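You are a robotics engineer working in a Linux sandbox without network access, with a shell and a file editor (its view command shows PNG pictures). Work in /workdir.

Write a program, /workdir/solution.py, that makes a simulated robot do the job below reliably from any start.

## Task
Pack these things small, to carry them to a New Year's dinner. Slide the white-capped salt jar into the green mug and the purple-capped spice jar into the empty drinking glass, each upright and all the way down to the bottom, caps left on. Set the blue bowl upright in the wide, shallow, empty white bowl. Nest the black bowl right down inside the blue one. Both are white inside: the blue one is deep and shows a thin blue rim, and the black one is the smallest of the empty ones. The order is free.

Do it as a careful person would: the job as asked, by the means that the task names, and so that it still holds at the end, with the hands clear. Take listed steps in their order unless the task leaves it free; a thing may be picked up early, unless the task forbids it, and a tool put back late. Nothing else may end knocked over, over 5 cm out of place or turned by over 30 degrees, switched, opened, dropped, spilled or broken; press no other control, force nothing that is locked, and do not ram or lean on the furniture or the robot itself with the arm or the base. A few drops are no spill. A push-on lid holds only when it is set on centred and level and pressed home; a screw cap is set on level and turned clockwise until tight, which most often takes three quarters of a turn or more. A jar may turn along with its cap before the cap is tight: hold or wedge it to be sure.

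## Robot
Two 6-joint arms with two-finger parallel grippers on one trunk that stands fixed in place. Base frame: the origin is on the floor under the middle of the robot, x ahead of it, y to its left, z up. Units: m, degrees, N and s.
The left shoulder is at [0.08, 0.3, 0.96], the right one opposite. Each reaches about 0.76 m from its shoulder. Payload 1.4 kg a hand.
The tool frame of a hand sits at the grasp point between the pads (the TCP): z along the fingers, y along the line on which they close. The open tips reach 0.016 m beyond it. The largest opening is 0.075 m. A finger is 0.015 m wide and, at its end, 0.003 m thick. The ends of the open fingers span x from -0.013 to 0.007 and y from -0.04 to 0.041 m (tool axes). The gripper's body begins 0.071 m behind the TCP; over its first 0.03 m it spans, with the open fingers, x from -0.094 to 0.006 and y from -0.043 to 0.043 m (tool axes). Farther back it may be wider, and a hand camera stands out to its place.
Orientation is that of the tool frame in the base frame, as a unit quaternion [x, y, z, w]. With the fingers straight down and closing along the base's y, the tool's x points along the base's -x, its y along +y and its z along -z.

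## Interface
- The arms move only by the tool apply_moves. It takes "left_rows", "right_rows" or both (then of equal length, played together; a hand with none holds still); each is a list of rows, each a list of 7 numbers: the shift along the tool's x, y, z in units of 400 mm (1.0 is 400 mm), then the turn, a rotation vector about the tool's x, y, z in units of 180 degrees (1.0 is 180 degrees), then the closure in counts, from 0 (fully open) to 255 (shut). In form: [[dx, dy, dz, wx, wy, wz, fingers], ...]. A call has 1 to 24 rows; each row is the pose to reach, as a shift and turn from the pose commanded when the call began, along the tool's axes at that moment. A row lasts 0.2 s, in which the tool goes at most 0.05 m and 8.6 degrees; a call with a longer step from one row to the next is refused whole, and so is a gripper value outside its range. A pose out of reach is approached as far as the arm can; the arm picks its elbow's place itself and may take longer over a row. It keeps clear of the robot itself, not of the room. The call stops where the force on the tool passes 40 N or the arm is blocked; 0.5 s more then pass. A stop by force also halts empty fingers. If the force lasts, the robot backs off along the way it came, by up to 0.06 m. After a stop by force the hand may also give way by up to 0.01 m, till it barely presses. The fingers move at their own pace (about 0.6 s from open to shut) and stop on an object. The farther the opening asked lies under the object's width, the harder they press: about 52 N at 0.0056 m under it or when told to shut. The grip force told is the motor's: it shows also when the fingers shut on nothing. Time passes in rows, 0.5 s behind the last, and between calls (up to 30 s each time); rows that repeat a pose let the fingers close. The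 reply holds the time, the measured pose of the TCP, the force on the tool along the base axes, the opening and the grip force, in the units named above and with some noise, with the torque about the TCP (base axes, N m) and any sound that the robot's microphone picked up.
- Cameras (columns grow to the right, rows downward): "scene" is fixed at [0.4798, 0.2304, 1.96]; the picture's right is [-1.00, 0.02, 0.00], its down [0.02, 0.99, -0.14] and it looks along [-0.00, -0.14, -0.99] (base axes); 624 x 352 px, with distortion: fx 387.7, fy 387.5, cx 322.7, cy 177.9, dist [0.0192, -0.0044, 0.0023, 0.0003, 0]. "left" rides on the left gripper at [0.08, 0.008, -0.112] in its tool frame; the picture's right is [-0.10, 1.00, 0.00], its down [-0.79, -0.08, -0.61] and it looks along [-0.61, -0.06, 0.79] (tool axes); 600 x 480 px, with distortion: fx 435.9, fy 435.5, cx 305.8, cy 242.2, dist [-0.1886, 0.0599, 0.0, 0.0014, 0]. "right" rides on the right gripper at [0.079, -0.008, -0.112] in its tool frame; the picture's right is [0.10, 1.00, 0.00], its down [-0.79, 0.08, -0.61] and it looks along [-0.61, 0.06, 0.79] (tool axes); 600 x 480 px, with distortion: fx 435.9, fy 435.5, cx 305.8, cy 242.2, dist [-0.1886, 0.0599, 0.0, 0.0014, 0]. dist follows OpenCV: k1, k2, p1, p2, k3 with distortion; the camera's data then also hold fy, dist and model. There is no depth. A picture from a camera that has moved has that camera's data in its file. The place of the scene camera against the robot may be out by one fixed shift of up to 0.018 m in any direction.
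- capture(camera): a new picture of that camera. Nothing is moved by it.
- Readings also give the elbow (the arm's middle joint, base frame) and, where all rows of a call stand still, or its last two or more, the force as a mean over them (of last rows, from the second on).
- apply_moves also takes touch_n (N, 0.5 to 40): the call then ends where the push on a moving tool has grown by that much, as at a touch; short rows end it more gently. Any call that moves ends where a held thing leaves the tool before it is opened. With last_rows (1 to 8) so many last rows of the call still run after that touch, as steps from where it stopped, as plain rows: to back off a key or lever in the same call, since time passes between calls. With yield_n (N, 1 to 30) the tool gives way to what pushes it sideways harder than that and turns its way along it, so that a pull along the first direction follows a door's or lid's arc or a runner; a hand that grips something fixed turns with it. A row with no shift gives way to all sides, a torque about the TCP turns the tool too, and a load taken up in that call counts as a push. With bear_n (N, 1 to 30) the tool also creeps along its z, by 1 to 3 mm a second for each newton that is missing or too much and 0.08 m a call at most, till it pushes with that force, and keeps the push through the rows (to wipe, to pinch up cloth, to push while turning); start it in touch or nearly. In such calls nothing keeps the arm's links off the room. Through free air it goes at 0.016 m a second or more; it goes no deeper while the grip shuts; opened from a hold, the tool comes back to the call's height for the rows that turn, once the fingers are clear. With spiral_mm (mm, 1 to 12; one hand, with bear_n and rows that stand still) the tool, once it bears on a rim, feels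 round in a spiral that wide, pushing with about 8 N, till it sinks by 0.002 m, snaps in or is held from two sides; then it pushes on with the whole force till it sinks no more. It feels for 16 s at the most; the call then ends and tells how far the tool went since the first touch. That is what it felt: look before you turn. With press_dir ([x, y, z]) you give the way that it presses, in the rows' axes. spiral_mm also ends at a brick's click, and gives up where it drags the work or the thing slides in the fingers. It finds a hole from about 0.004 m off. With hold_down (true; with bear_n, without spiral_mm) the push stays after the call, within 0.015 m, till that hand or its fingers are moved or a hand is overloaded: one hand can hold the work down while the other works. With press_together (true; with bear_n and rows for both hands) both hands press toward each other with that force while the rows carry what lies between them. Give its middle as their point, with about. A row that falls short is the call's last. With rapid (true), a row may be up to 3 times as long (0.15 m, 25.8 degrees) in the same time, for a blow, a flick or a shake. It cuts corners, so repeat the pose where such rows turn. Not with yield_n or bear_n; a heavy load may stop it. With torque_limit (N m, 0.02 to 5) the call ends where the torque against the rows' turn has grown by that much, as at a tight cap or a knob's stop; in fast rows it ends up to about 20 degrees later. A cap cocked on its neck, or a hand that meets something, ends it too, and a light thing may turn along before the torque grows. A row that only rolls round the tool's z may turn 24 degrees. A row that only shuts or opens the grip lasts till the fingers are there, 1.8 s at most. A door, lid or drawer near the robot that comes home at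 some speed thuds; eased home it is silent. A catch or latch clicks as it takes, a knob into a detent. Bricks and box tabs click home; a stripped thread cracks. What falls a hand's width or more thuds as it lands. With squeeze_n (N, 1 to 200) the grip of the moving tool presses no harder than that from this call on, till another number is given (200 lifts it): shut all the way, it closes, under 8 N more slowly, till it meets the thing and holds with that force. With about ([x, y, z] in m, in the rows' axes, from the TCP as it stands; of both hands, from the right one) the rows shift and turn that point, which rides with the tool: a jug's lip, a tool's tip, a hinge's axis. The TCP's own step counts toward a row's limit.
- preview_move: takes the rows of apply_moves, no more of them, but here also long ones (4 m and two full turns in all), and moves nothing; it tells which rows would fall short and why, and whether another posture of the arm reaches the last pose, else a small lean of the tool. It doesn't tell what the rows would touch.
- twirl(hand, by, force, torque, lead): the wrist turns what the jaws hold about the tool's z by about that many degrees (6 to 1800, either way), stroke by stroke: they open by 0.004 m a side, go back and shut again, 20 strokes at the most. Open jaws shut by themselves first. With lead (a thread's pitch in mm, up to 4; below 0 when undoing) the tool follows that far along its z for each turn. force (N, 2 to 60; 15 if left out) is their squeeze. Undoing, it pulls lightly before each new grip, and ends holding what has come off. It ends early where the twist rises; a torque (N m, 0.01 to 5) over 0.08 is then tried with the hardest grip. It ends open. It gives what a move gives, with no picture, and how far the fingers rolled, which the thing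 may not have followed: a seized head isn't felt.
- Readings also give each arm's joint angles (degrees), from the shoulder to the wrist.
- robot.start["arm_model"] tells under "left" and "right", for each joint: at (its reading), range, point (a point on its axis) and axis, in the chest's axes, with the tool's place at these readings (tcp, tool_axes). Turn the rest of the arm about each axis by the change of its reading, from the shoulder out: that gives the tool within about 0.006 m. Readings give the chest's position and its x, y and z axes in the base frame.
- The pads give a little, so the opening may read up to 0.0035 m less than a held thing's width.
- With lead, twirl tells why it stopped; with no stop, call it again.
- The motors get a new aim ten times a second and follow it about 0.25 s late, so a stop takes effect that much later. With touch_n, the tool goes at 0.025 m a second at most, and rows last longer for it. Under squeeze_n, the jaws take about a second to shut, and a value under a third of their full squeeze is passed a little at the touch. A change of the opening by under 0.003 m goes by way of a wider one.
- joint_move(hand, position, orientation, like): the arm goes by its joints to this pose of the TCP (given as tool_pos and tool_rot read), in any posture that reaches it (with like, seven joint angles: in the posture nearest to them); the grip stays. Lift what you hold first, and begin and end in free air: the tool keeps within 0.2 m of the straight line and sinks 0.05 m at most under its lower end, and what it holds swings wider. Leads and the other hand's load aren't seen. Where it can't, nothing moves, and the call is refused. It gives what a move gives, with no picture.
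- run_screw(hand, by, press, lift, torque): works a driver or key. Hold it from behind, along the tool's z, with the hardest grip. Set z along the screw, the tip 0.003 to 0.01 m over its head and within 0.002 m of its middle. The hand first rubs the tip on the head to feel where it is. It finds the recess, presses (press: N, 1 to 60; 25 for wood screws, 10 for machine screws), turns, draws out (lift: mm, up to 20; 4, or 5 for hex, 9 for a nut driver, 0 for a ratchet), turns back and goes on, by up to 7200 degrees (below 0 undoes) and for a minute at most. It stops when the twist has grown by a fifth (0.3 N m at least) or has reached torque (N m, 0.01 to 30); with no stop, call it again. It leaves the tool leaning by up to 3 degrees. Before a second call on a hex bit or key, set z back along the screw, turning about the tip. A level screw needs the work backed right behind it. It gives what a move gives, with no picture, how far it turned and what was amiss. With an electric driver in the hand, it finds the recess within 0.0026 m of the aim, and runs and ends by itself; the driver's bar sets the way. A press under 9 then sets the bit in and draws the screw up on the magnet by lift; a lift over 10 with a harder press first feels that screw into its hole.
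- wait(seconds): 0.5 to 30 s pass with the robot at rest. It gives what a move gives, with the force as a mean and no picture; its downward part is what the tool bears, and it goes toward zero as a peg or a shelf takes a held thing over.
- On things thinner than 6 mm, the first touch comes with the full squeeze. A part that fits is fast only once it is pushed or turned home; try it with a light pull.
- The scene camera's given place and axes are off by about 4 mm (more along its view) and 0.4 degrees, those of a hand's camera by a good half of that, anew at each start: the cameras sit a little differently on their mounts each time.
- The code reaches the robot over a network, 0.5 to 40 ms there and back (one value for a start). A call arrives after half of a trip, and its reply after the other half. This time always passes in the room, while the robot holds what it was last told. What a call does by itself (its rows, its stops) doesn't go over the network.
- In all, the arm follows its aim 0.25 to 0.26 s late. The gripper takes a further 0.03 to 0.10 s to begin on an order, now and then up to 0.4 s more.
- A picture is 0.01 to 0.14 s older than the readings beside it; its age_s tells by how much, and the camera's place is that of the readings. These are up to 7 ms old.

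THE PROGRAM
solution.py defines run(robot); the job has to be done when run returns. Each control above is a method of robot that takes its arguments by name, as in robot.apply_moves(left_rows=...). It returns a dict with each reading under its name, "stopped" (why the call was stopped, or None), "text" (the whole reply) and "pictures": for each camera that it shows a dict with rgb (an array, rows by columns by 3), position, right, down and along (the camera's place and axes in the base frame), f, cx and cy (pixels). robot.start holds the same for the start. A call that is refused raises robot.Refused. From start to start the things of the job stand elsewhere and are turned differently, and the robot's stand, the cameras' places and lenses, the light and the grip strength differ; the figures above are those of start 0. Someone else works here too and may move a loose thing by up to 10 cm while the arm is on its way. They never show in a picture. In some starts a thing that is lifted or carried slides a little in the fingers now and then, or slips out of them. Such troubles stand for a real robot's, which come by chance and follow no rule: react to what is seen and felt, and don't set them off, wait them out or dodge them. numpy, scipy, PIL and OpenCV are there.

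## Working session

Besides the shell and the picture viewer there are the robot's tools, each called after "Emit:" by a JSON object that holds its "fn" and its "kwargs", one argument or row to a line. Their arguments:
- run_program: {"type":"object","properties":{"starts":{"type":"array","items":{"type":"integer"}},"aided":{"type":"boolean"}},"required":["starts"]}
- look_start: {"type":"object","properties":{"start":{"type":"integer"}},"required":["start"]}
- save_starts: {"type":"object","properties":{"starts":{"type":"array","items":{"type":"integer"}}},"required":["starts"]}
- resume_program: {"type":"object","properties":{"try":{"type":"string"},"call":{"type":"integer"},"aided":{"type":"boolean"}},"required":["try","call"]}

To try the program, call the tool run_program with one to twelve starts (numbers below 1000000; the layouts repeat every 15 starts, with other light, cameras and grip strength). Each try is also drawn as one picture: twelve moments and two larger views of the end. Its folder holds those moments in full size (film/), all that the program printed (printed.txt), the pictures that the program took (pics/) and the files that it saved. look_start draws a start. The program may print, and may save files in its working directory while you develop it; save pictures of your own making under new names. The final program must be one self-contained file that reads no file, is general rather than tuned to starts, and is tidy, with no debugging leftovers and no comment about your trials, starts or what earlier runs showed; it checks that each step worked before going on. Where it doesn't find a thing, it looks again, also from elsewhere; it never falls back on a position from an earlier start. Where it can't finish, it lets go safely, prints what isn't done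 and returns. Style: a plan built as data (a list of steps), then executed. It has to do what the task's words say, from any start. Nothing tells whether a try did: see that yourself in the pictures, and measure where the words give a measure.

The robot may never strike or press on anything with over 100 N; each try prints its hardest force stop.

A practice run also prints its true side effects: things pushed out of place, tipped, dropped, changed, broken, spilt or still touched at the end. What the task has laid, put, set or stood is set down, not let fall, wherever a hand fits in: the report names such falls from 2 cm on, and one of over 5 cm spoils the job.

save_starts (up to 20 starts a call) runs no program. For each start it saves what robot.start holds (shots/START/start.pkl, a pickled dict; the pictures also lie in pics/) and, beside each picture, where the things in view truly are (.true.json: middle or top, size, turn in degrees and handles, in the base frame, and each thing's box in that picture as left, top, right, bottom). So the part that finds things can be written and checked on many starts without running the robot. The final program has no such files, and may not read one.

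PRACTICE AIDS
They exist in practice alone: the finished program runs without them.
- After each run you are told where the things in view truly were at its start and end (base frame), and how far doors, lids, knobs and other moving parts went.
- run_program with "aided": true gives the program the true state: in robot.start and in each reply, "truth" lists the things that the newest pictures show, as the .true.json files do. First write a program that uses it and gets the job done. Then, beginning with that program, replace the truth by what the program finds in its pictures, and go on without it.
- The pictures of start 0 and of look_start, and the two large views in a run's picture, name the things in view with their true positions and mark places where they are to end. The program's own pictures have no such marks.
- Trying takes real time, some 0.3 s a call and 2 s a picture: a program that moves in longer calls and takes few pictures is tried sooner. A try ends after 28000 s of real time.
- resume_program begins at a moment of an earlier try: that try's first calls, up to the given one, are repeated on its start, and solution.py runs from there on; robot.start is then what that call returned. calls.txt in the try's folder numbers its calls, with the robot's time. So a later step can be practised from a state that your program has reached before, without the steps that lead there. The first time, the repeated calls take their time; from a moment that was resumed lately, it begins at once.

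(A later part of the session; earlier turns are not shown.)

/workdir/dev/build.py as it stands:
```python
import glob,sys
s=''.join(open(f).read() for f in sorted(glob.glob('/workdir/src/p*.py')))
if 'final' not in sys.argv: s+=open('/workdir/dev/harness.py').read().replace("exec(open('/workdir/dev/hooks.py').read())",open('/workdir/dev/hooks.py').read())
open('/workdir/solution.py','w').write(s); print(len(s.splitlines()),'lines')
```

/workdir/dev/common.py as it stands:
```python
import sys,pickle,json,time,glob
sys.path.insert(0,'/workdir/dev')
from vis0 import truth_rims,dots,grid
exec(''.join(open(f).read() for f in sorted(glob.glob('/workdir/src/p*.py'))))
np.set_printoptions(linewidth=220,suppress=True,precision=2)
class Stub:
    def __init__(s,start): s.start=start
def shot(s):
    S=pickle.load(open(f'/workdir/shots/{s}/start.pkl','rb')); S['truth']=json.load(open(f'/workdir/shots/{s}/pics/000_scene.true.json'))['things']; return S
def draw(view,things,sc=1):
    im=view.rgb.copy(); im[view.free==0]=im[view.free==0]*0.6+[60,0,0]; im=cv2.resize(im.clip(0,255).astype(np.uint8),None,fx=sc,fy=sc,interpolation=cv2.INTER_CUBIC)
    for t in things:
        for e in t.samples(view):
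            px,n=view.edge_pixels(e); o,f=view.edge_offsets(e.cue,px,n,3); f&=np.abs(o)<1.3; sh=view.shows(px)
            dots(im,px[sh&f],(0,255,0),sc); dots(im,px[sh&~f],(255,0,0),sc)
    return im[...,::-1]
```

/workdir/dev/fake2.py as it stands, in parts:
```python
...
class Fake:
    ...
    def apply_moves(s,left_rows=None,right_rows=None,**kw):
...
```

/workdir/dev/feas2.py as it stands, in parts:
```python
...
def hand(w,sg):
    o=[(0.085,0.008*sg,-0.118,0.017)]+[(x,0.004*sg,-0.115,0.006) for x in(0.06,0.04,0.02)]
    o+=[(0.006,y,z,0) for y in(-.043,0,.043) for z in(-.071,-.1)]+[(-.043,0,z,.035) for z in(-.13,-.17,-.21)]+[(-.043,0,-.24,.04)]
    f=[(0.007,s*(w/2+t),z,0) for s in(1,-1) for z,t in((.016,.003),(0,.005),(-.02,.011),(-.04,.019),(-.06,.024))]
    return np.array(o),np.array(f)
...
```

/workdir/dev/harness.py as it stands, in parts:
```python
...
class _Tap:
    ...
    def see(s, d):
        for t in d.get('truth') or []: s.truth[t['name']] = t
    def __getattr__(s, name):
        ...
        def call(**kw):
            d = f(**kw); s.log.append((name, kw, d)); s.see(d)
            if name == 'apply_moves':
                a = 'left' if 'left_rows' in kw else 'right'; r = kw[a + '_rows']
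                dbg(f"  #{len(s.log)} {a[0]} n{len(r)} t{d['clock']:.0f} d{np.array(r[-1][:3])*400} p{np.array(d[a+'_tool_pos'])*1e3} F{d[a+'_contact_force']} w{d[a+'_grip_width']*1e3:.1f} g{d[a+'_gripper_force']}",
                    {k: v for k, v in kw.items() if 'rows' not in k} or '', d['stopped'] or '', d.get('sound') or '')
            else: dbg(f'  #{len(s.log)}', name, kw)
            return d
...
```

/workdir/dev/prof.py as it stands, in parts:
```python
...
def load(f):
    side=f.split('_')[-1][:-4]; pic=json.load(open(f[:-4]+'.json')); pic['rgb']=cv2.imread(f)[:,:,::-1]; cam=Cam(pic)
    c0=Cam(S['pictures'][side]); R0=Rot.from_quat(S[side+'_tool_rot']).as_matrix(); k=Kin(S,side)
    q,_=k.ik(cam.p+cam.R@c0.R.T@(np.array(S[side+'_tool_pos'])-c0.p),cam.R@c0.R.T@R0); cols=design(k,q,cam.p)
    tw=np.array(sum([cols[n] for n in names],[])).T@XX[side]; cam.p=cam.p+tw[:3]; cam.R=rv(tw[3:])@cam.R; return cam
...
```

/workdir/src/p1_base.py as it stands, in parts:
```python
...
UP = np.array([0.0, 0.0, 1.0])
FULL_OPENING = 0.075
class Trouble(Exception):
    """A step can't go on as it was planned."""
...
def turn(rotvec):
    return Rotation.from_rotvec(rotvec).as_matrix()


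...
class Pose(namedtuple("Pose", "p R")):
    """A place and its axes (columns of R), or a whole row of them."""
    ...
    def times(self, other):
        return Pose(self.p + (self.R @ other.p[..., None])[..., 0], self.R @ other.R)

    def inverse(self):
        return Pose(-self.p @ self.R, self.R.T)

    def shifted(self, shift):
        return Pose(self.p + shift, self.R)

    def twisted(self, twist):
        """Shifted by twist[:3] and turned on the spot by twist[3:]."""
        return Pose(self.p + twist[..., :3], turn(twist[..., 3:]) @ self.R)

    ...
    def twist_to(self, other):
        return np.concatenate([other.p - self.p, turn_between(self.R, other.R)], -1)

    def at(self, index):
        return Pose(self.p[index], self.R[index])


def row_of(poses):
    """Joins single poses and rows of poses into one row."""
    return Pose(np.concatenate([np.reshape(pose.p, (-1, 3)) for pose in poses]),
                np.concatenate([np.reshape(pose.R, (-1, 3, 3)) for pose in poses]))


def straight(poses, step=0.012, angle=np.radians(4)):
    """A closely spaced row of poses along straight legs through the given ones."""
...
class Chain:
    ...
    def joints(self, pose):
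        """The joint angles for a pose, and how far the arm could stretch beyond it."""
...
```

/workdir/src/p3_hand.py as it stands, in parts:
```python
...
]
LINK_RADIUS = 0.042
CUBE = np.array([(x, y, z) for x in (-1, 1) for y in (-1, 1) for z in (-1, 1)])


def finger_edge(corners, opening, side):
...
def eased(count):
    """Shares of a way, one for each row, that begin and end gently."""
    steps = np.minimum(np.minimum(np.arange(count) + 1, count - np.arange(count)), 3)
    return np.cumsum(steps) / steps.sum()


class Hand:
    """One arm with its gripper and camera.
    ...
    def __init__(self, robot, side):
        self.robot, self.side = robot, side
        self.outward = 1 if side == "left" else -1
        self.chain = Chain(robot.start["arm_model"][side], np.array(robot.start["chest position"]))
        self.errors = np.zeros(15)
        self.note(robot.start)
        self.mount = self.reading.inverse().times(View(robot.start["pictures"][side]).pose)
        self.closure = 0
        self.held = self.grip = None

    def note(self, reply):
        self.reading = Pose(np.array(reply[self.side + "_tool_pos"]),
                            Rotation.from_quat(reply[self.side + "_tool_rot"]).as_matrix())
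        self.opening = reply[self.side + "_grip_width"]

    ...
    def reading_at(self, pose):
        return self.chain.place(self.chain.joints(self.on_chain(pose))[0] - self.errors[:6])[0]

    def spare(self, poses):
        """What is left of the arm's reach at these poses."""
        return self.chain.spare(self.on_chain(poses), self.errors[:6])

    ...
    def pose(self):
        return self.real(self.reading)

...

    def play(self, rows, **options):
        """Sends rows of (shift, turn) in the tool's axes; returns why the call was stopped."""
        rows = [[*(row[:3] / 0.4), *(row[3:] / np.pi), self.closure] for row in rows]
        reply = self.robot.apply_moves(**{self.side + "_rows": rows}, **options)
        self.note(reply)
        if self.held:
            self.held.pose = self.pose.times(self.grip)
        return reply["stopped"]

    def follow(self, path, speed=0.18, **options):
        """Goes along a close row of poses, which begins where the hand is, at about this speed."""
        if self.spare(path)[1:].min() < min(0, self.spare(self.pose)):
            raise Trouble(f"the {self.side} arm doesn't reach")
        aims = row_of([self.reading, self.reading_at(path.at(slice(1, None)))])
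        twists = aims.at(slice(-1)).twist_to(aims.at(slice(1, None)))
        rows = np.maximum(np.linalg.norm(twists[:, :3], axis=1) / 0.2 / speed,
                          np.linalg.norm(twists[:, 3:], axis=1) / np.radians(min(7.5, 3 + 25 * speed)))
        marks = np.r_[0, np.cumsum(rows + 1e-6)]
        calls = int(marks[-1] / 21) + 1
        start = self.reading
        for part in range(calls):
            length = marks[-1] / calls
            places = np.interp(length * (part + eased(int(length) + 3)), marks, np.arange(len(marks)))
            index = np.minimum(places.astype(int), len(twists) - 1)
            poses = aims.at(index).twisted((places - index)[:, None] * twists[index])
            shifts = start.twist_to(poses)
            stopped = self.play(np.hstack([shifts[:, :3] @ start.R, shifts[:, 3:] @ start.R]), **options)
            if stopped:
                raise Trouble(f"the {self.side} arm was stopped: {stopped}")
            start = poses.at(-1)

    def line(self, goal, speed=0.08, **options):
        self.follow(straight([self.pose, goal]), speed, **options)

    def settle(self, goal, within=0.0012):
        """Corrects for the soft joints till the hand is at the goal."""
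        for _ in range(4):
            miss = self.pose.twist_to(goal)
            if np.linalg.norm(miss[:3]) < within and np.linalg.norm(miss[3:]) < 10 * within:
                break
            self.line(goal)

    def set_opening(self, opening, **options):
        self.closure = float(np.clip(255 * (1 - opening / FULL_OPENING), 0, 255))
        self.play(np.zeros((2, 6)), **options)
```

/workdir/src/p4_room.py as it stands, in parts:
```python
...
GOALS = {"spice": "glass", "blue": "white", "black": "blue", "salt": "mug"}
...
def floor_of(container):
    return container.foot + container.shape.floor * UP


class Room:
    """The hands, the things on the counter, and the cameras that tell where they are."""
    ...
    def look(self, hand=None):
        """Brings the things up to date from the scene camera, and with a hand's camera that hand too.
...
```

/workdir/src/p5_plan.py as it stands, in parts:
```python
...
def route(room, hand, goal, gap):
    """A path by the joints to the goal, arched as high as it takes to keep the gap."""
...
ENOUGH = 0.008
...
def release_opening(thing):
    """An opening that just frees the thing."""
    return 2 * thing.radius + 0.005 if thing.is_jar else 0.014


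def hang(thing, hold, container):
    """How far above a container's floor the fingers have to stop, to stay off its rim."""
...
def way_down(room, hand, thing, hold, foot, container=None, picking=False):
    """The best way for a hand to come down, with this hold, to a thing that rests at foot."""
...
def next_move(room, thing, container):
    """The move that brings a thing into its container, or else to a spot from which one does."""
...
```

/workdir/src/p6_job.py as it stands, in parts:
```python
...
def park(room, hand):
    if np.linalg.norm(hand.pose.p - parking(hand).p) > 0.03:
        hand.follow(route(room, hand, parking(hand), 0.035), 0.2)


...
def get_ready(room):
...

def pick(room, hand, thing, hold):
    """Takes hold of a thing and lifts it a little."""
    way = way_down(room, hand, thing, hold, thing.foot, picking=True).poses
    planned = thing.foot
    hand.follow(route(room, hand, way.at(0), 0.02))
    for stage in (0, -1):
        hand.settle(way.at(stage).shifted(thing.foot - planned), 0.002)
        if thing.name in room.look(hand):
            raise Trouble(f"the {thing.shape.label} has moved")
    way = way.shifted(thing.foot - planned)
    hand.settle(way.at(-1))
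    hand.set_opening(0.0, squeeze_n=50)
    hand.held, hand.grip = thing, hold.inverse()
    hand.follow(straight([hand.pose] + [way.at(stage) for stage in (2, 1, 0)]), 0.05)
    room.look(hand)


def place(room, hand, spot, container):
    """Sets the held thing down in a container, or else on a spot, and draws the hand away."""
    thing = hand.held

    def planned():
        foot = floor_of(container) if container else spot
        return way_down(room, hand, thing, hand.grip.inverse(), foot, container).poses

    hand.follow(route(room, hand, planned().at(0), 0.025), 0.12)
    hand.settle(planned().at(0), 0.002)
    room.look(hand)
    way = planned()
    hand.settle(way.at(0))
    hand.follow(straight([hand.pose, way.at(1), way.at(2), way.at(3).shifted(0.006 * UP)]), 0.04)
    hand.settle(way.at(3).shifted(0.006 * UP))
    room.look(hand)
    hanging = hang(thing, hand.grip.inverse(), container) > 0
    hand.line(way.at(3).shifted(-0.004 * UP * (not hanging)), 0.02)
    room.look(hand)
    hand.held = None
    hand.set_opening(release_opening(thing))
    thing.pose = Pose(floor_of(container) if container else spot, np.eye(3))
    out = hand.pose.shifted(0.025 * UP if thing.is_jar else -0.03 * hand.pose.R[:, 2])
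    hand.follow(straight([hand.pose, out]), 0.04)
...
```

```bash
cd /workdir && cat > dev/t_play.py <<'EOF'
exec(open('/workdir/dev/common.py').read())
rows=[]
for run in sys.argv[1:]:
    D=pickle.load(open(run+'/log.pkl','rb')); S=D['start']; H={a:Hand(Stub(S),a) for a in('left','right')}; C={a:H[a].reading for a in H}; last={a:np.zeros(6) for a in H}
    for i,(n,kw,d) in enumerate(D['log'],1):
        if n!='apply_moves': continue
        a='left' if 'left_rows' in kw else 'right'; R=np.array(kw[a+'_rows']); h=H[a]; qm0=h.chain.joints(h.reading)[0]
        P=C[a].times(Pose(R[:,:3]*.4,turn(R[:,3:6]*np.pi))); Q=np.vstack([h.chain.joints(C[a])[0],h.chain.joints(P)[0]]); C[a]=P.at(-1)
        h.note(d); q=h.chain.joints(h.reading)[0]
        if d['stopped']: C[a]=h.reading; continue
        # direction: over the last stretch in which the joint went 2 degrees
        s=np.zeros(6)
        for j in range(6):
            far=np.nonzero(np.abs(Q[-1,j]-Q[:,j])>np.radians(2))[0]
            if len(far): 
                s[j]=np.sign(Q[-1,j]-Q[far[-1],j])
                if np.sign(Q[-1,j]-Q[-3 if len(Q)>2 else 0,j])!=s[j]: s[j]=0
        pts=h.chain.place(q)[1]; reach=np.linalg.norm((pts[3]-pts[1])[:2]); fore=np.linalg.norm((pts[3]-pts[2])[:2])
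        rows.append((run,a,np.degrees(Q[-1]-q),s,reach,fore))
for j in range(6):
    print('joint',j)
    for sg in(1,-1):
        sel=[r for r in rows if r[3][j]==sg]; o=np.array([r[2][j] for r in sel]); x=np.array([r[4] for r in sel])
        A=np.c_[np.ones(len(x)),x]; c=np.linalg.lstsq(A,o,rcond=None)[0]
        print('  dir',sg,'n',len(o),'pct',np.percentile(o,[5,25,50,75,95]),'fit',c,'res',np.std(o-A@c).round(2))
for run in sys.argv[1:]:
  for a in ('left','right'):
    print(run,a,np.array([np.median([r[2][j]*r[3][j] for r in rows if r[0]==run and r[1]==a and r[3][j]]) for j in range(6)]))
EOF
python3 dev/t_play.py runs/006_* runs/007_*
```

```text
Traceback (most recent call last):
  File "/workdir/dev/t_play.py", line 4, in <module>
    D=pickle.load(open(run+'/log.pkl','rb')); S=D['start']; H={a:Hand(Stub(S),a) for a in('left','right')}; C={a:H[a].reading for a in H}; last={a:np.zeros(6) for a in H}
                  ~~~~^^^^^^^^^^^^^^^^^^^^^
FileNotFoundError: [Errno 2] No such file or directory: 'runs/006_start0/log.pkl'
```

```bash
cd /workdir && ls -la runs/006_start0 runs/006_start0/pics | head -40; grep -rn "poses.pkl" --include=*.py . | head -3; python3 -c "
import pickle; D=pickle.load(open('runs/006_start0/poses.pkl','rb')); print(type(D), len(D)); print(str(D)[:600])"; head -c 900 runs/006_start0/calls.txt
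```

```text
runs/006_start0:
total 1288
drwxr-xr-x  4 agent agent    4096 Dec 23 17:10 .
drwxr-xr-x 15 agent agent    4096 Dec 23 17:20 ..
-rw-r--r--  1 agent agent     943 Jan  1  1970 calls.txt
-rw-r--r--  1 agent agent    5284 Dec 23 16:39 debug.txt
drwxr-xr-x  2 agent agent    4096 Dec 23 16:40 film
-rw-r--r--  1 agent agent 1231100 Jan  1  1970 film.png
drwxr-xr-x  2 agent agent    4096 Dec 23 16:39 pics
-rw-r--r--  1 agent agent    3000 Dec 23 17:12 poses.pkl
-rw-r--r--  1 agent agent       0 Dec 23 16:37 printed.txt
-rw-r--r--  1 agent agent   52482 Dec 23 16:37 solution.py

runs/006_start0/pics:
total 5700
drwxr-xr-x 2 agent agent   4096 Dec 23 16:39 .
drwxr-xr-x 4 agent agent   4096 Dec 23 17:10 ..
-rw-r--r-- 1 agent agent    271 Jan  1  1970 000_left.json
-rw-r--r-- 1 agent agent 302086 Jan  1  1970 000_left.png
-rw-r--r-- 1 agent agent    273 Jan  1  1970 000_right.json
-rw-r--r-- 1 agent agent 344400 Jan  1  1970 000_right.png
-rw-r--r-- 1 agent agent    274 Jan  1  1970 000_scene.json
-rw-r--r-- 1 agent agent 334905 Jan  1  1970 000_scene.png
-rw-r--r-- 1 agent agent    274 Jan  1  1970 009_scene.json
-rw-r--r-- 1 agent agent 338757 Jan  1  1970 009_scene.png
-rw-r--r-- 1 agent agent    274 Jan  1  1970 013_left.json
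-rw-r--r-- 1 agent agent 323259 Jan  1  1970 013_left.png
-rw-r--r-- 1 agent agent    276 Jan  1  1970 017_left.json
-rw-r--r-- 1 agent agent 316856 Jan  1  1970 017_left.png
-rw-r--r-- 1 agent agent    274 Jan  1  1970 021_left.json
-rw-r--r-- 1 agent agent 321656 Jan  1  1970 021_left.png
-rw-r--r-- 1 agent agent    273 Jan  1  1970 024_left.json
-rw-r--r-- 1 agent agent 325305 Jan  1  1970 024_left.png
-rw-r--r-- 1 agent agent    272 Jan  1  1970 028_left.json
-rw-r--r-- 1 agent agent 331020 Jan  1  1970 028_left.png
-rw-r--r-- 1 agent agent    273 Jan  1  1970 032_left.json
-rw-r--r-- 1 agent agent 322896 Jan  1  1970 032_left.png
-rw-r--r-- 1 agent agent    274 Jan  1  1970 037_right.json
-rw-r--r-- 1 agent agent 362692 Jan  1  1970 037_right.png
-rw-r--r-- 1 agent agent    275 Jan  1  1970 041_right.json
./dev/t_edge.py:15:    cache=f'/workdir/runs/{run}_start{s}/poses.pkl'; P=pickle.load(open(cache,'rb')) if os.path.exists(cache) else {}
./dev/prof.py:4:run='004_start0'; S=pickle.load(open(f'../runs/{run}/log.pkl','rb'))['start']; O=pickle.load(open(f'../runs/{run}/poses.pkl','rb')); rims=truth_rims(S['truth'])
./dev/cal1.py:75:    pickle.dump(out,open(sys.argv[1]+'/poses.pkl','wb'))
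<class 'dict'> 14
{'/workdir/runs/006_start0/pics/009_scene.png': (array([0.47378937, 0.23790987, 1.9581423 ]), array([[-9.99857309e-01,  1.68910496e-02,  2.33517927e-04],
       [ 1.66731812e-02,  9.88993216e-01, -1.47018447e-01],
       [-2.71424352e-03, -1.46993575e-01, -9.89133723e-01]])), '/workdir/runs/006_start0/pics/013_left.png': (array([0.31293269, 0.33022793, 1.17754346]), array([[-0.07238459,  0.48095244,  0.87375353],
       [ 0.99716708,  0.01693372,  0.0732875 ],
       [ 0.0204519 ,  0.87658314, -0.48081568]])), '/workdir/runs/006_start0/pics/017_left.png': (array([0.37819197, 0.23907   , 1.1978
1 2.0 s apply_moves
2 3.9 s apply_moves
3 6.2 s apply_moves
4 8.2 s apply_moves
5 10.1 s apply_moves
6 12.5 s apply_moves
7 12.5 s capture
8 16.7 s apply_moves
9 17.6 s apply_moves
10 17.7 s capture
11 21.8 s apply_moves
12 22.8 s apply_moves
13 22.8 s capture
14 26.9 s apply_moves
15 27.9 s apply_moves
16 27.9 s capture
17 30.2 s apply_moves
18 31.1 s apply_moves
19 31.2 s capture
20 34.7 s apply_moves
21 35.6 s apply_moves
22 35.7 s capture
23 38.8 s apply_moves
24 39.8 s apply_moves
25 39.8 s capture
26 42.9 s apply_moves
27 45.9 s apply_moves
28 46.8 s apply_moves
29 46.8 s capture
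30 50.6 s apply_moves
31 51.5 s apply_moves
32 51.5 s capture
33 55.9 s apply_moves
34 56.8 s apply_moves
35 56.8 s capture
36 59.4 s apply_moves
37 60.3 s apply_moves
38 60.3 s capture
39 64.0 s apply_moves
40 64.9 s apply_moves
41 64.9 s capture
42 68.1 s apply_moves
43 69.0 s apply_moves
44 69.0 s captu
```

```bash
cd /workdir && ls -la runs/*/log.pkl && python3 dev/t_play.py runs/004_start0 runs/004_start2 runs/007_start2
```

```text
-rw-r--r-- 1 agent agent 22782608 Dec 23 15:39 runs/002_start0/log.pkl
-rw-r--r-- 1 agent agent 41164490 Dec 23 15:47 runs/004_start0/log.pkl
-rw-r--r-- 1 agent agent 41150485 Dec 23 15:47 runs/004_start2/log.pkl
-rw-r--r-- 1 agent agent 18897243 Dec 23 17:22 runs/007_start2/log.pklTraceback (most recent call last):
  File "/workdir/dev/t_play.py", line 5, in <module>
    for i,(n,kw,d) in enumerate(D['log'],1):
          ^^^^^^^^
ValueError: too many values to unpack (expected 3)
```

```bash
cd /workdir && df -h . | tail -1; du -sh runs; python3 -c "
import pickle; D=pickle.load(open('runs/004_start0/log.pkl','rb')); print(D.keys(), len(D['log'])); e=D['log'][0]; print([type(x) for x in e], [x if isinstance(x,str) else list(x)[:6] if isinstance(x,dict) else x for x in e])"
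```

```text
/dev/vda        252G  1.8G   80G   3% /
338M	runs
dict_keys(['start', 'log']) 45
[<class 'str'>, <class 'str'>, <class 'str'>, <class 'str'>, <class 'str'>, <class 'str'>] ['stopped', 'text', 'taken', 'truth', 'pictures', 'tag']
```

```bash
cd /workdir && python3 - <<'EOF'
import re
p='src/p3_hand.py'; s=open(p).read()
s=s.replace('''LINK_RADIUS = 0.042
''','''LINK_RADIUS = 0.042
# How far friction lets each joint trail its command, to either side.
PLAY = np.radians([0.2, 0.5, 0.25, 0.25, 0.3, 0.2])
''')
s=s.replace('''        self.closure = 0
        self.held = self.grip = None
''','''        self.lead = np.zeros(6)
        self.closure = 0
        self.held = self.grip = None
''')
old=s[s.index('    def play(self, rows'):s.index('    def line(self, goal')]
new='''    def play(self, rows, **options):
        """Sends rows of (shift, turn) in the tool's axes."""
        rows = [[*(row[:3] / 0.4), *(row[3:] / np.pi), self.closure] for row in rows]
        reply = self.robot.apply_moves(**{self.side + "_rows": rows}, **options)
        self.note(reply)
        if self.held:
            self.held.pose = self.pose.times(self.grip)
        if reply["stopped"]:
            self.lead = np.zeros(6)
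            raise Trouble(f"the {self.side} arm was stopped: {reply['stopped']}")

    def commands(self, readings):
        """The poses to command, so that joints which trail by their play go through these readings."""
        angles = self.chain.joints(readings)[0]
        leads = [self.lead]
        for step in np.diff(angles, axis=0):
            leads.append(np.clip(leads[-1] + 8 * step, -PLAY, PLAY))
        return self.chain.place(angles + leads)[0]

    def follow(self, path, speed=0.18, **options):
        """Goes along a close row of poses, which begins where the hand is, at about this speed."""
        if self.spare(path)[1:].min() < min(0, self.spare(self.pose)):
            raise Trouble(f"the {self.side} arm doesn't reach")
        aims = self.commands(row_of([self.reading, self.reading_at(path.at(slice(1, None)))]))
        twists = aims.at(slice(-1)).twist_to(aims.at(slice(1, None)))
        rows = np.maximum(np.linalg.norm(twists[:, :3], axis=1) / 0.2 / speed,
                          np.linalg.norm(twists[:, 3:], axis=1) / np.radians(min(7.5, 3 + 25 * speed)))
        marks = np.r_[0, np.cumsum(rows + 1e-6)]
        calls = int(marks[-1] / 21) + 1
        start = aims.at(0)
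        for part in range(calls):
            length = marks[-1] / calls
            places = np.interp(length * (part + eased(int(length) + 3)), marks, np.arange(len(marks)))
            index = np.minimum(places.astype(int), len(twists) - 1)
            poses = aims.at(index).twisted((places - index)[:, None] * twists[index])
            shifts = start.twist_to(poses)
            self.play(np.hstack([shifts[:, :3] @ start.R, shifts[:, 3:] @ start.R]), **options)
            start = poses.at(-1)
        self.lead = np.clip(self.chain.joints(start)[0] - self.chain.joints(self.reading)[0], -PLAY, PLAY)

'''
s=s.replace(old,new)
s=s.replace('''    def set_opening(self, opening, **options):''','''    def bear_down(self, force, seconds):
        """Lowers the hand till it presses down with about this force."""
        self.play(np.zeros((int(seconds / 0.2), 6)), bear_n=force, press_dir=list(-UP @ self.pose.R))

    def set_opening(self, opening, **options):''')
open(p,'w').write(s)

p='src/p6_job.py'; s=open(p).read()
old=s[s.index('def pick(room'):]
new='''def pick(room, hand, thing, hold):
    """Takes hold of a thing and lifts it a little."""
    way = way_down(room, hand, thing, hold, thing.foot, picking=True).poses
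    planned = thing.foot
    hand.follow(route(room, hand, way.at(0), 0.02))
    if thing.name in room.look(hand):
        raise Trouble(f"the {thing.shape.label} has moved")
    above = way.shifted(thing.foot - planned)
    hand.settle(above.at(0), 0.004)
    hand.follow(straight([hand.pose, above.at(1), above.at(2)]), 0.06)
    if thing.name in room.look(hand):
        raise Trouble(f"the {thing.shape.label} has moved")
    way = way.shifted(thing.foot - planned)
    hand.settle(way.at(3).shifted(0.006 * UP), 0.004)
    hand.settle(way.at(3))
    hand.set_opening(0.0, squeeze_n=50)
    hand.held, hand.grip = thing, hold.inverse()
    room.look(hand)
    hand.follow(straight([hand.pose] + [way.at(stage) for stage in (2, 1, 0)]), 0.05)
    room.look(hand)


def place(room, hand, spot, container):
    """Sets the held thing down in a container, or else on a spot, and draws the hand away."""
    thing = hand.held

    def planned():
        foot = floor_of(container) if container else spot
        return way_down(room, hand, thing, hand.grip.inverse(), foot, container).poses

    hand.follow(route(room, hand, planned().at(0), 0.025), 0.12)
    room.look(hand)
    way = planned()
    hand.settle(way.at(0), 0.002)
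    room.look(hand)
    way = planned()
    for stage in (1, 2):
        hand.line(way.at(stage), 0.04)
    room.look(hand)
    way = planned()
    hand.settle(way.at(3).shifted(0.008 * UP), 0.003)
    if hang(thing, hand.grip.inverse(), container) > 0:
        hand.settle(way.at(3))
    else:
        hand.bear_down(2, 2)
    room.look(hand)
    hand.held = None
    hand.set_opening(release_opening(thing))
    thing.pose = Pose(floor_of(container) if container else spot, np.eye(3))
    out = hand.pose.shifted(0.025 * UP if thing.is_jar else -0.04 * hand.pose.R[:, 2])
    hand.follow(straight([hand.pose, out]), 0.04)
    hand.set_opening(FULL_OPENING)
    room.look(hand)
    park(room, hand)
    room.look()


def run(robot):
    room = Room(robot)
    get_ready(room)
    for name, goal in GOALS.items():
        for attempt in range(4):
            thing, container = room.things[name], room.things[goal]
            if name in room.lost:
                break
            move = next_move(room, thing, container)
            if move.merit < ENOUGH:
                print("no way for", name)
                break
            try:
                pick(room, move.hand, thing, move.hold)
                place(room, move.hand, move.foot, move.container)
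            except Trouble as trouble:
                print(name, str(trouble)[:150])
                if move.hand.held:
                    if move.hand.opening > 0.001:
                        return
                    room.lost.add(name)
                move.hand.held = None
                move.hand.set_opening(FULL_OPENING)
                park(room, move.hand)
                room.look()
                continue
            if move.container:
                break
'''
s=s.replace(old,new)
open(p,'w').write(s)

p='dev/harness.py'; s=open(p).read()
s=s.replace("d.get('sound')","d.get('heard')")
s=s.replace("d = f(**kw); s.log.append((name, kw, d)); s.see(d)","d = f(**kw); s.log.append((name, kw, {**d, 'pictures': {k: {**p, 'rgb': None} for k, p in (d.get('pictures') or {}).items()}})); s.see(d)")
s=s.replace("{k: v for k, v in kw.items() if 'rows' not in k} or ''","{k: v for k, v in kw.items() if 'rows' not in k and k != 'press_dir'} or ''")
open(p,'w').write(s)
EOF
cat dev/fake2.py; python3 dev/build.py && timeout 500 python3 dev/fake2.py 2 | tail -5
```

```text
"""Stand-in with perfect kinematics; pictures are the start's. Catches crashes and row-limit errors."""
exec(open('/workdir/dev/common.py').read())
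import os,runpy
class Fake:
    replay=1
    class Refused(Exception): pass
    def __init__(s,n):
        s.start=shot(n); s.d=dict(s.start); s.H={a:Hand(Stub(s.start),a) for a in('left','right')}
    def apply_moves(s,left_rows=None,right_rows=None,**kw):
        d=dict(s.d)
        for a,rows in(('left',left_rows),('right',right_rows)):
            if not rows: continue
            P0=Pose(np.array(d[a+'_tool_pos']),Rotation.from_quat(d[a+'_tool_rot']).as_matrix()); assert len(rows)<=24,len(rows); last=P0
            for r in rows:
                r=np.array(r); P=P0.times(Pose(r[:3]*0.4,turn(r[3:6]*np.pi))); tw=last.twist_to(P); last=P
                assert np.linalg.norm(tw[:3])<=0.05 and np.degrees(np.linalg.norm(tw[3:]))<=8.6,tw
                if s.H[a].spare(P)<0: print('SHORT',a,P.p,s.H[a].spare(P))
            d[a+'_tool_pos']=list(P.p); d[a+'_tool_rot']=list(Rotation.from_matrix(P.R).as_quat()); d[a+'_grip_width']=0.075*(1-r[6]/255)
        s.d=d; return dict(d)
    def capture(s,camera): return dict(s.d)
    def wait(s,seconds): return dict(s.d)
os.chdir('/tmp')
for n in sys.argv[1:]: runpy.run_path('/workdir/solution.py')['run'](Fake(int(n)))
1446 lines
no way for black
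```

Emit:
{"fn": "run_program", "kwargs": {
  "starts": [2,1,4],
  "aided": true
}}

```text
start 2: the program ran to its end; ended at 254 s after 213 calls; force stops 0; side effects: none; picture: runs/008_start2/film.png
truly, at the start (base frame, m): coarse salt jar middle [0.665, -0.29, 0.954], turned -90.0 degrees; mug middle [0.714, -0.156, 0.961], turned -159.0 degrees; garlic powder jar middle [0.704, 0.131, 0.957], turned -4.0 degrees; tumbler middle [0.635, 0.268, 0.96], turned -2.0 degrees; noodle bowl middle [0.52, -0.37, 0.956], turned 89.0 degrees; pasta bowl middle [0.497, -0.101, 0.936], turned -84.0 degrees; cereal bowl middle [0.469, 0.215, 0.948], turned 168.0 degrees; top drawer middle [0.628, -0.349, 0.784], slid to 0.0 (shut 0.0, open 0.475); coarse salt cap middle [0.665, -0.29, 0.989], turned -90.0 degrees; second drawer middle [0.628, -0.349, 0.639], slid to 0.0 (shut 0.0, open 0.475); pan cupboard door middle [0.429, 0.141, 0.513], turned to 0.0 degrees (shut 0.0, open 108.0); black pepper jar middle [0.725, -0.365, 0.957], turned -70.0 degrees; black pepper cap middle [0.725, -0.365, 0.995], turned -70.0 degrees; garlic powder cap middle [0.704, 0.131, 0.995], turned -4.0 degrees
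truly, at the end (base frame, m): mug middle [0.715, -0.157, 0.961], turned -159.0 degrees; garlic powder jar middle [0.644, 0.263, 0.969], turned -37.0 degrees; tumbler middle [0.635, 0.268, 0.96], turned -2.0 degrees; noodle bowl middle [0.481, -0.106, 0.963], turned 102.0 degrees; pasta bowl middle [0.497, -0.101, 0.936], turned -84.0 degrees; cereal bowl middle [0.483, -0.102, 0.972], turned 118.0 degrees
truly, parts that move: top drawer slides from 0 (shut) to 475 (open) mm: 0 at the start, 0 to 0 on the way, 0 at the end; second drawer slides from 0 (shut) to 475 (open) mm: 0 at the start, 0 to 0 on the way, 0 at the end; pan cupboard door turns from 0 (shut) to 108 (open) degrees: 0 at the start, 0 to 0 on the way, 0 at the end; rear left burner knob turns from 0 (shut) to 150 (open) degrees: 0 at the start, 0 to 0 on the way, 0 at the end; pepper mill crank turns from 0 (shut) to 360 (open) degrees: 0 at the start, 0 to 0 on the way, 0 at the end; kitchen scale tare button slides from 0 (shut) to 2 (open) mm: -0 at the start, -0 to -0 on the way, -0 at the end; oven mode dial turns from 0 (shut) to 270 (open) degrees: 0 at the start, 0 to 0 on the way, 0 at the end; front left burner knob turns from 0 (shut) to 150 (open) degrees: 0 at the start, 0 to 0 on the way, 0 at the end

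start 1: the program ran to its end; ended at 189 s after 141 calls; force stops 0; side effects: none; picture: runs/008_start1/film.png
truly, at the start (base frame, m): coarse salt jar middle [0.665, -0.09, 0.954], turned -90.0 degrees; mug middle [0.733, 0.039, 0.961], turned 47.0 degrees; garlic powder jar middle [0.703, 0.242, 0.957], turned 118.0 degrees; tumbler middle [0.659, 0.507, 0.96], turned -89.0 degrees; noodle bowl middle [0.495, -0.076, 0.956], turned -84.0 degrees; pasta bowl middle [0.507, 0.168, 0.936], turned 85.0 degrees; cereal bowl middle [0.5, 0.472, 0.948], turned -140.0 degrees; top drawer middle [0.628, -0.149, 0.784], slid to 0.0 (shut 0.0, open 0.475); pan cupboard door middle [0.429, 0.341, 0.513], turned to 0.0 degrees (shut 0.0, open 108.0); garlic powder cap middle [0.703, 0.242, 0.995], turned 118.0 degrees; rear left burner knob middle [0.719, -0.393, 0.925], turned to 0.0 degrees (shut 0.0, open 150.0); coarse salt cap middle [0.665, -0.09, 0.989], turned -90.0 degrees; second drawer middle [0.628, -0.149, 0.639], slid to 0.0 (shut 0.0, open 0.475); black pepper jar middle [0.725, -0.165, 0.957], turned -70.0 degrees
truly, at the end (base frame, m): coarse salt jar middle [0.665, -0.09, 0.954], turned -90.0 degrees; mug middle [0.733, 0.039, 0.961], turned 47.0 degrees; garlic powder jar middle [0.662, 0.507, 0.969], turned -144.0 degrees; tumbler middle [0.659, 0.507, 0.96], turned -89.0 degrees; noodle bowl middle [0.491, 0.166, 0.963], turned -63.0 degrees; pasta bowl middle [0.507, 0.168, 0.936], turned 85.0 degrees; cereal bowl middle [0.5, 0.472, 0.948], turned -140.0 degrees; coarse salt cap middle [0.665, -0.09, 0.989], turned -90.0 degrees; black pepper cap middle [0.725, -0.165, 0.995], turned -70.0 degrees; top drawer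 middle [0.628, -0.149, 0.784], slid to 0.0 (shut 0.0, open 0.475); black pepper jar middle [0.725, -0.165, 0.957], turned -70.0 degrees; teaspoon middle [0.545, -0.541, 0.921], turned -90.0 degrees; rice glass middle [0.54, -0.65, 0.96], turned -90.0 degrees
truly, parts that move: top drawer slides from 0 (shut) to 475 (open) mm: 0 at the start, 0 to 0 on the way, 0 at the end; pan cupboard door turns from 0 (shut) to 108 (open) degrees: 0 at the start, 0 to 0 on the way, 0 at the end; rear left burner knob turns from 0 (shut) to 150 (open) degrees: 0 at the start, 0 to 0 on the way, 0 at the end; second drawer slides from 0 (shut) to 475 (open) mm: 0 at the start, 0 to 0 on the way, 0 at the end; oven mode dial turns from 0 (shut) to 270 (open) degrees: 0 at the start, 0 to 0 on the way, 0 at the end; pepper mill crank turns from 0 (shut) to 360 (open) degrees: 0 at the start, 0 to 0 on the way, 0 at the end; kitchen scale tare button slides from 0 (shut) to 2 (open) mm: -0 at the start, -0 to -0 on the way, -0 at the end; front left burner knob turns from 0 (shut) to 150 (open) degrees: 0 at the start, 0 to 0 on the way, 0 at the end
blue the blue bowl has moved
blue the left arm doesn't reach
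CRASH File "solution.py", line 1356, in run
    park(room, move.hand)
    ~~~~^^^^^^^^^^^^^^^^^
  File "solution.py", line 1239, in park
    hand.follow(route(room, hand, parking(hand), 0.035), 0.2)
    ~~~~~~~~~~~^^^^^^^^^^^^^^^^^^^^^^^^^^^^^^^^^^^^^^^^^^^^^^
  File "solution.py", line 801, in follow
    raise Trouble(f"the {self.side} arm doesn't reach")
<run_path>.Trouble: the left arm doesn't reach

start 4: the program ran to its end; ended at 288 s after 231 calls; force stops 0; side effects: none; picture: runs/008_start4/film.png
truly, at the start (base frame, m): coarse salt jar middle [0.665, -0.19, 0.954], turned -90.0 degrees; mug middle [0.74, -0.025, 0.961], turned 20.0 degrees; garlic powder jar middle [0.696, 0.172, 0.957], turned -131.0 degrees; tumbler middle [0.653, 0.272, 0.96], turned -8.0 degrees; noodle bowl middle [0.503, -0.21, 0.956], turned 89.0 degrees; pasta bowl middle [0.504, 0.05, 0.936], turned -85.0 degrees; cereal bowl middle [0.494, 0.395, 0.948], turned 61.0 degrees; top drawer middle [0.628, -0.249, 0.784], slid to 0.0 (shut 0.0, open 0.475); oven mode dial middle [0.367, -0.63, 0.812], turned to 0.0 degrees (shut 0.0, open 270.0); coarse salt cap middle [0.665, -0.19, 0.989], turned -90.0 degrees; pan cupboard door middle [0.429, 0.241, 0.513], turned to 0.0 degrees (shut 0.0, open 108.0); second drawer middle [0.628, -0.249, 0.639], slid to 0.0 (shut 0.0, open 0.475); black pepper jar middle [0.725, -0.265, 0.957], turned -70.0 degrees; garlic powder cap middle [0.696, 0.172, 0.995], turned -131.0 degrees; teaspoon middle [0.545, -0.641, 0.921], turned -90.0 degrees; black pepper cap middle [0.725, -0.265, 0.995], turned -70.0 degrees
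truly, at the end (base frame, m): coarse salt jar middle [0.665, -0.19, 0.954], turned -90.0 degrees; mug middle [0.74, -0.025, 0.961], turned 20.0 degrees; garlic powder jar middle [0.646, 0.272, 0.969], turned -107.0 degrees; tumbler middle [0.653, 0.272, 0.96], turned -8.0 degrees; noodle bowl middle [0.497, 0.041, 0.963], turned 121.0 degrees; pasta bowl middle [0.504, 0.05, 0.936], turned -85.0 degrees; cereal bowl middle [0.497, 0.037, 0.973], turned 33.0 degrees; oven mode dial middle [0.367, -0.63, 0.812], turned to 0.0 degrees (shut 0.0, open 270.0); teaspoon middle [0.545, -0.641, 0.921], turned -90.0 degrees
truly, parts that move: top drawer slides from 0 (shut) to 475 (open) mm: 0 at the start, 0 to 0 on the way, 0 at the end; oven mode dial turns from 0 (shut) to 270 (open) degrees: 0 at the start, 0 to 0 on the way, 0 at the end; pan cupboard door turns from 0 (shut) to 108 (open) degrees: 0 at the start, 0 to 0 on the way, 0 at the end; second drawer slides from 0 (shut) to 475 (open) mm: 0 at the start, 0 to 0 on the way, 0 at the end; pepper mill crank turns from 0 (shut) to 360 (open) degrees: 0 at the start, 0 to 0 on the way, 0 at the end; rear left burner knob turns from 0 (shut) to 150 (open) degrees: 0 at the start, 0 to 0 on the way, 0 at the end; kitchen scale tare button slides from 0 (shut) to 2 (open) mm: -0 at the start, -0 to -0 on the way, -0 at the end
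black the left arm was stopped: stopped in row 8 (left hand): the held thing left the tool; the commanded pose is now the measured one
salt the salt jar has moved
salt the salt jar has moved
salt the salt jar has moved
salt the salt jar has moved
```

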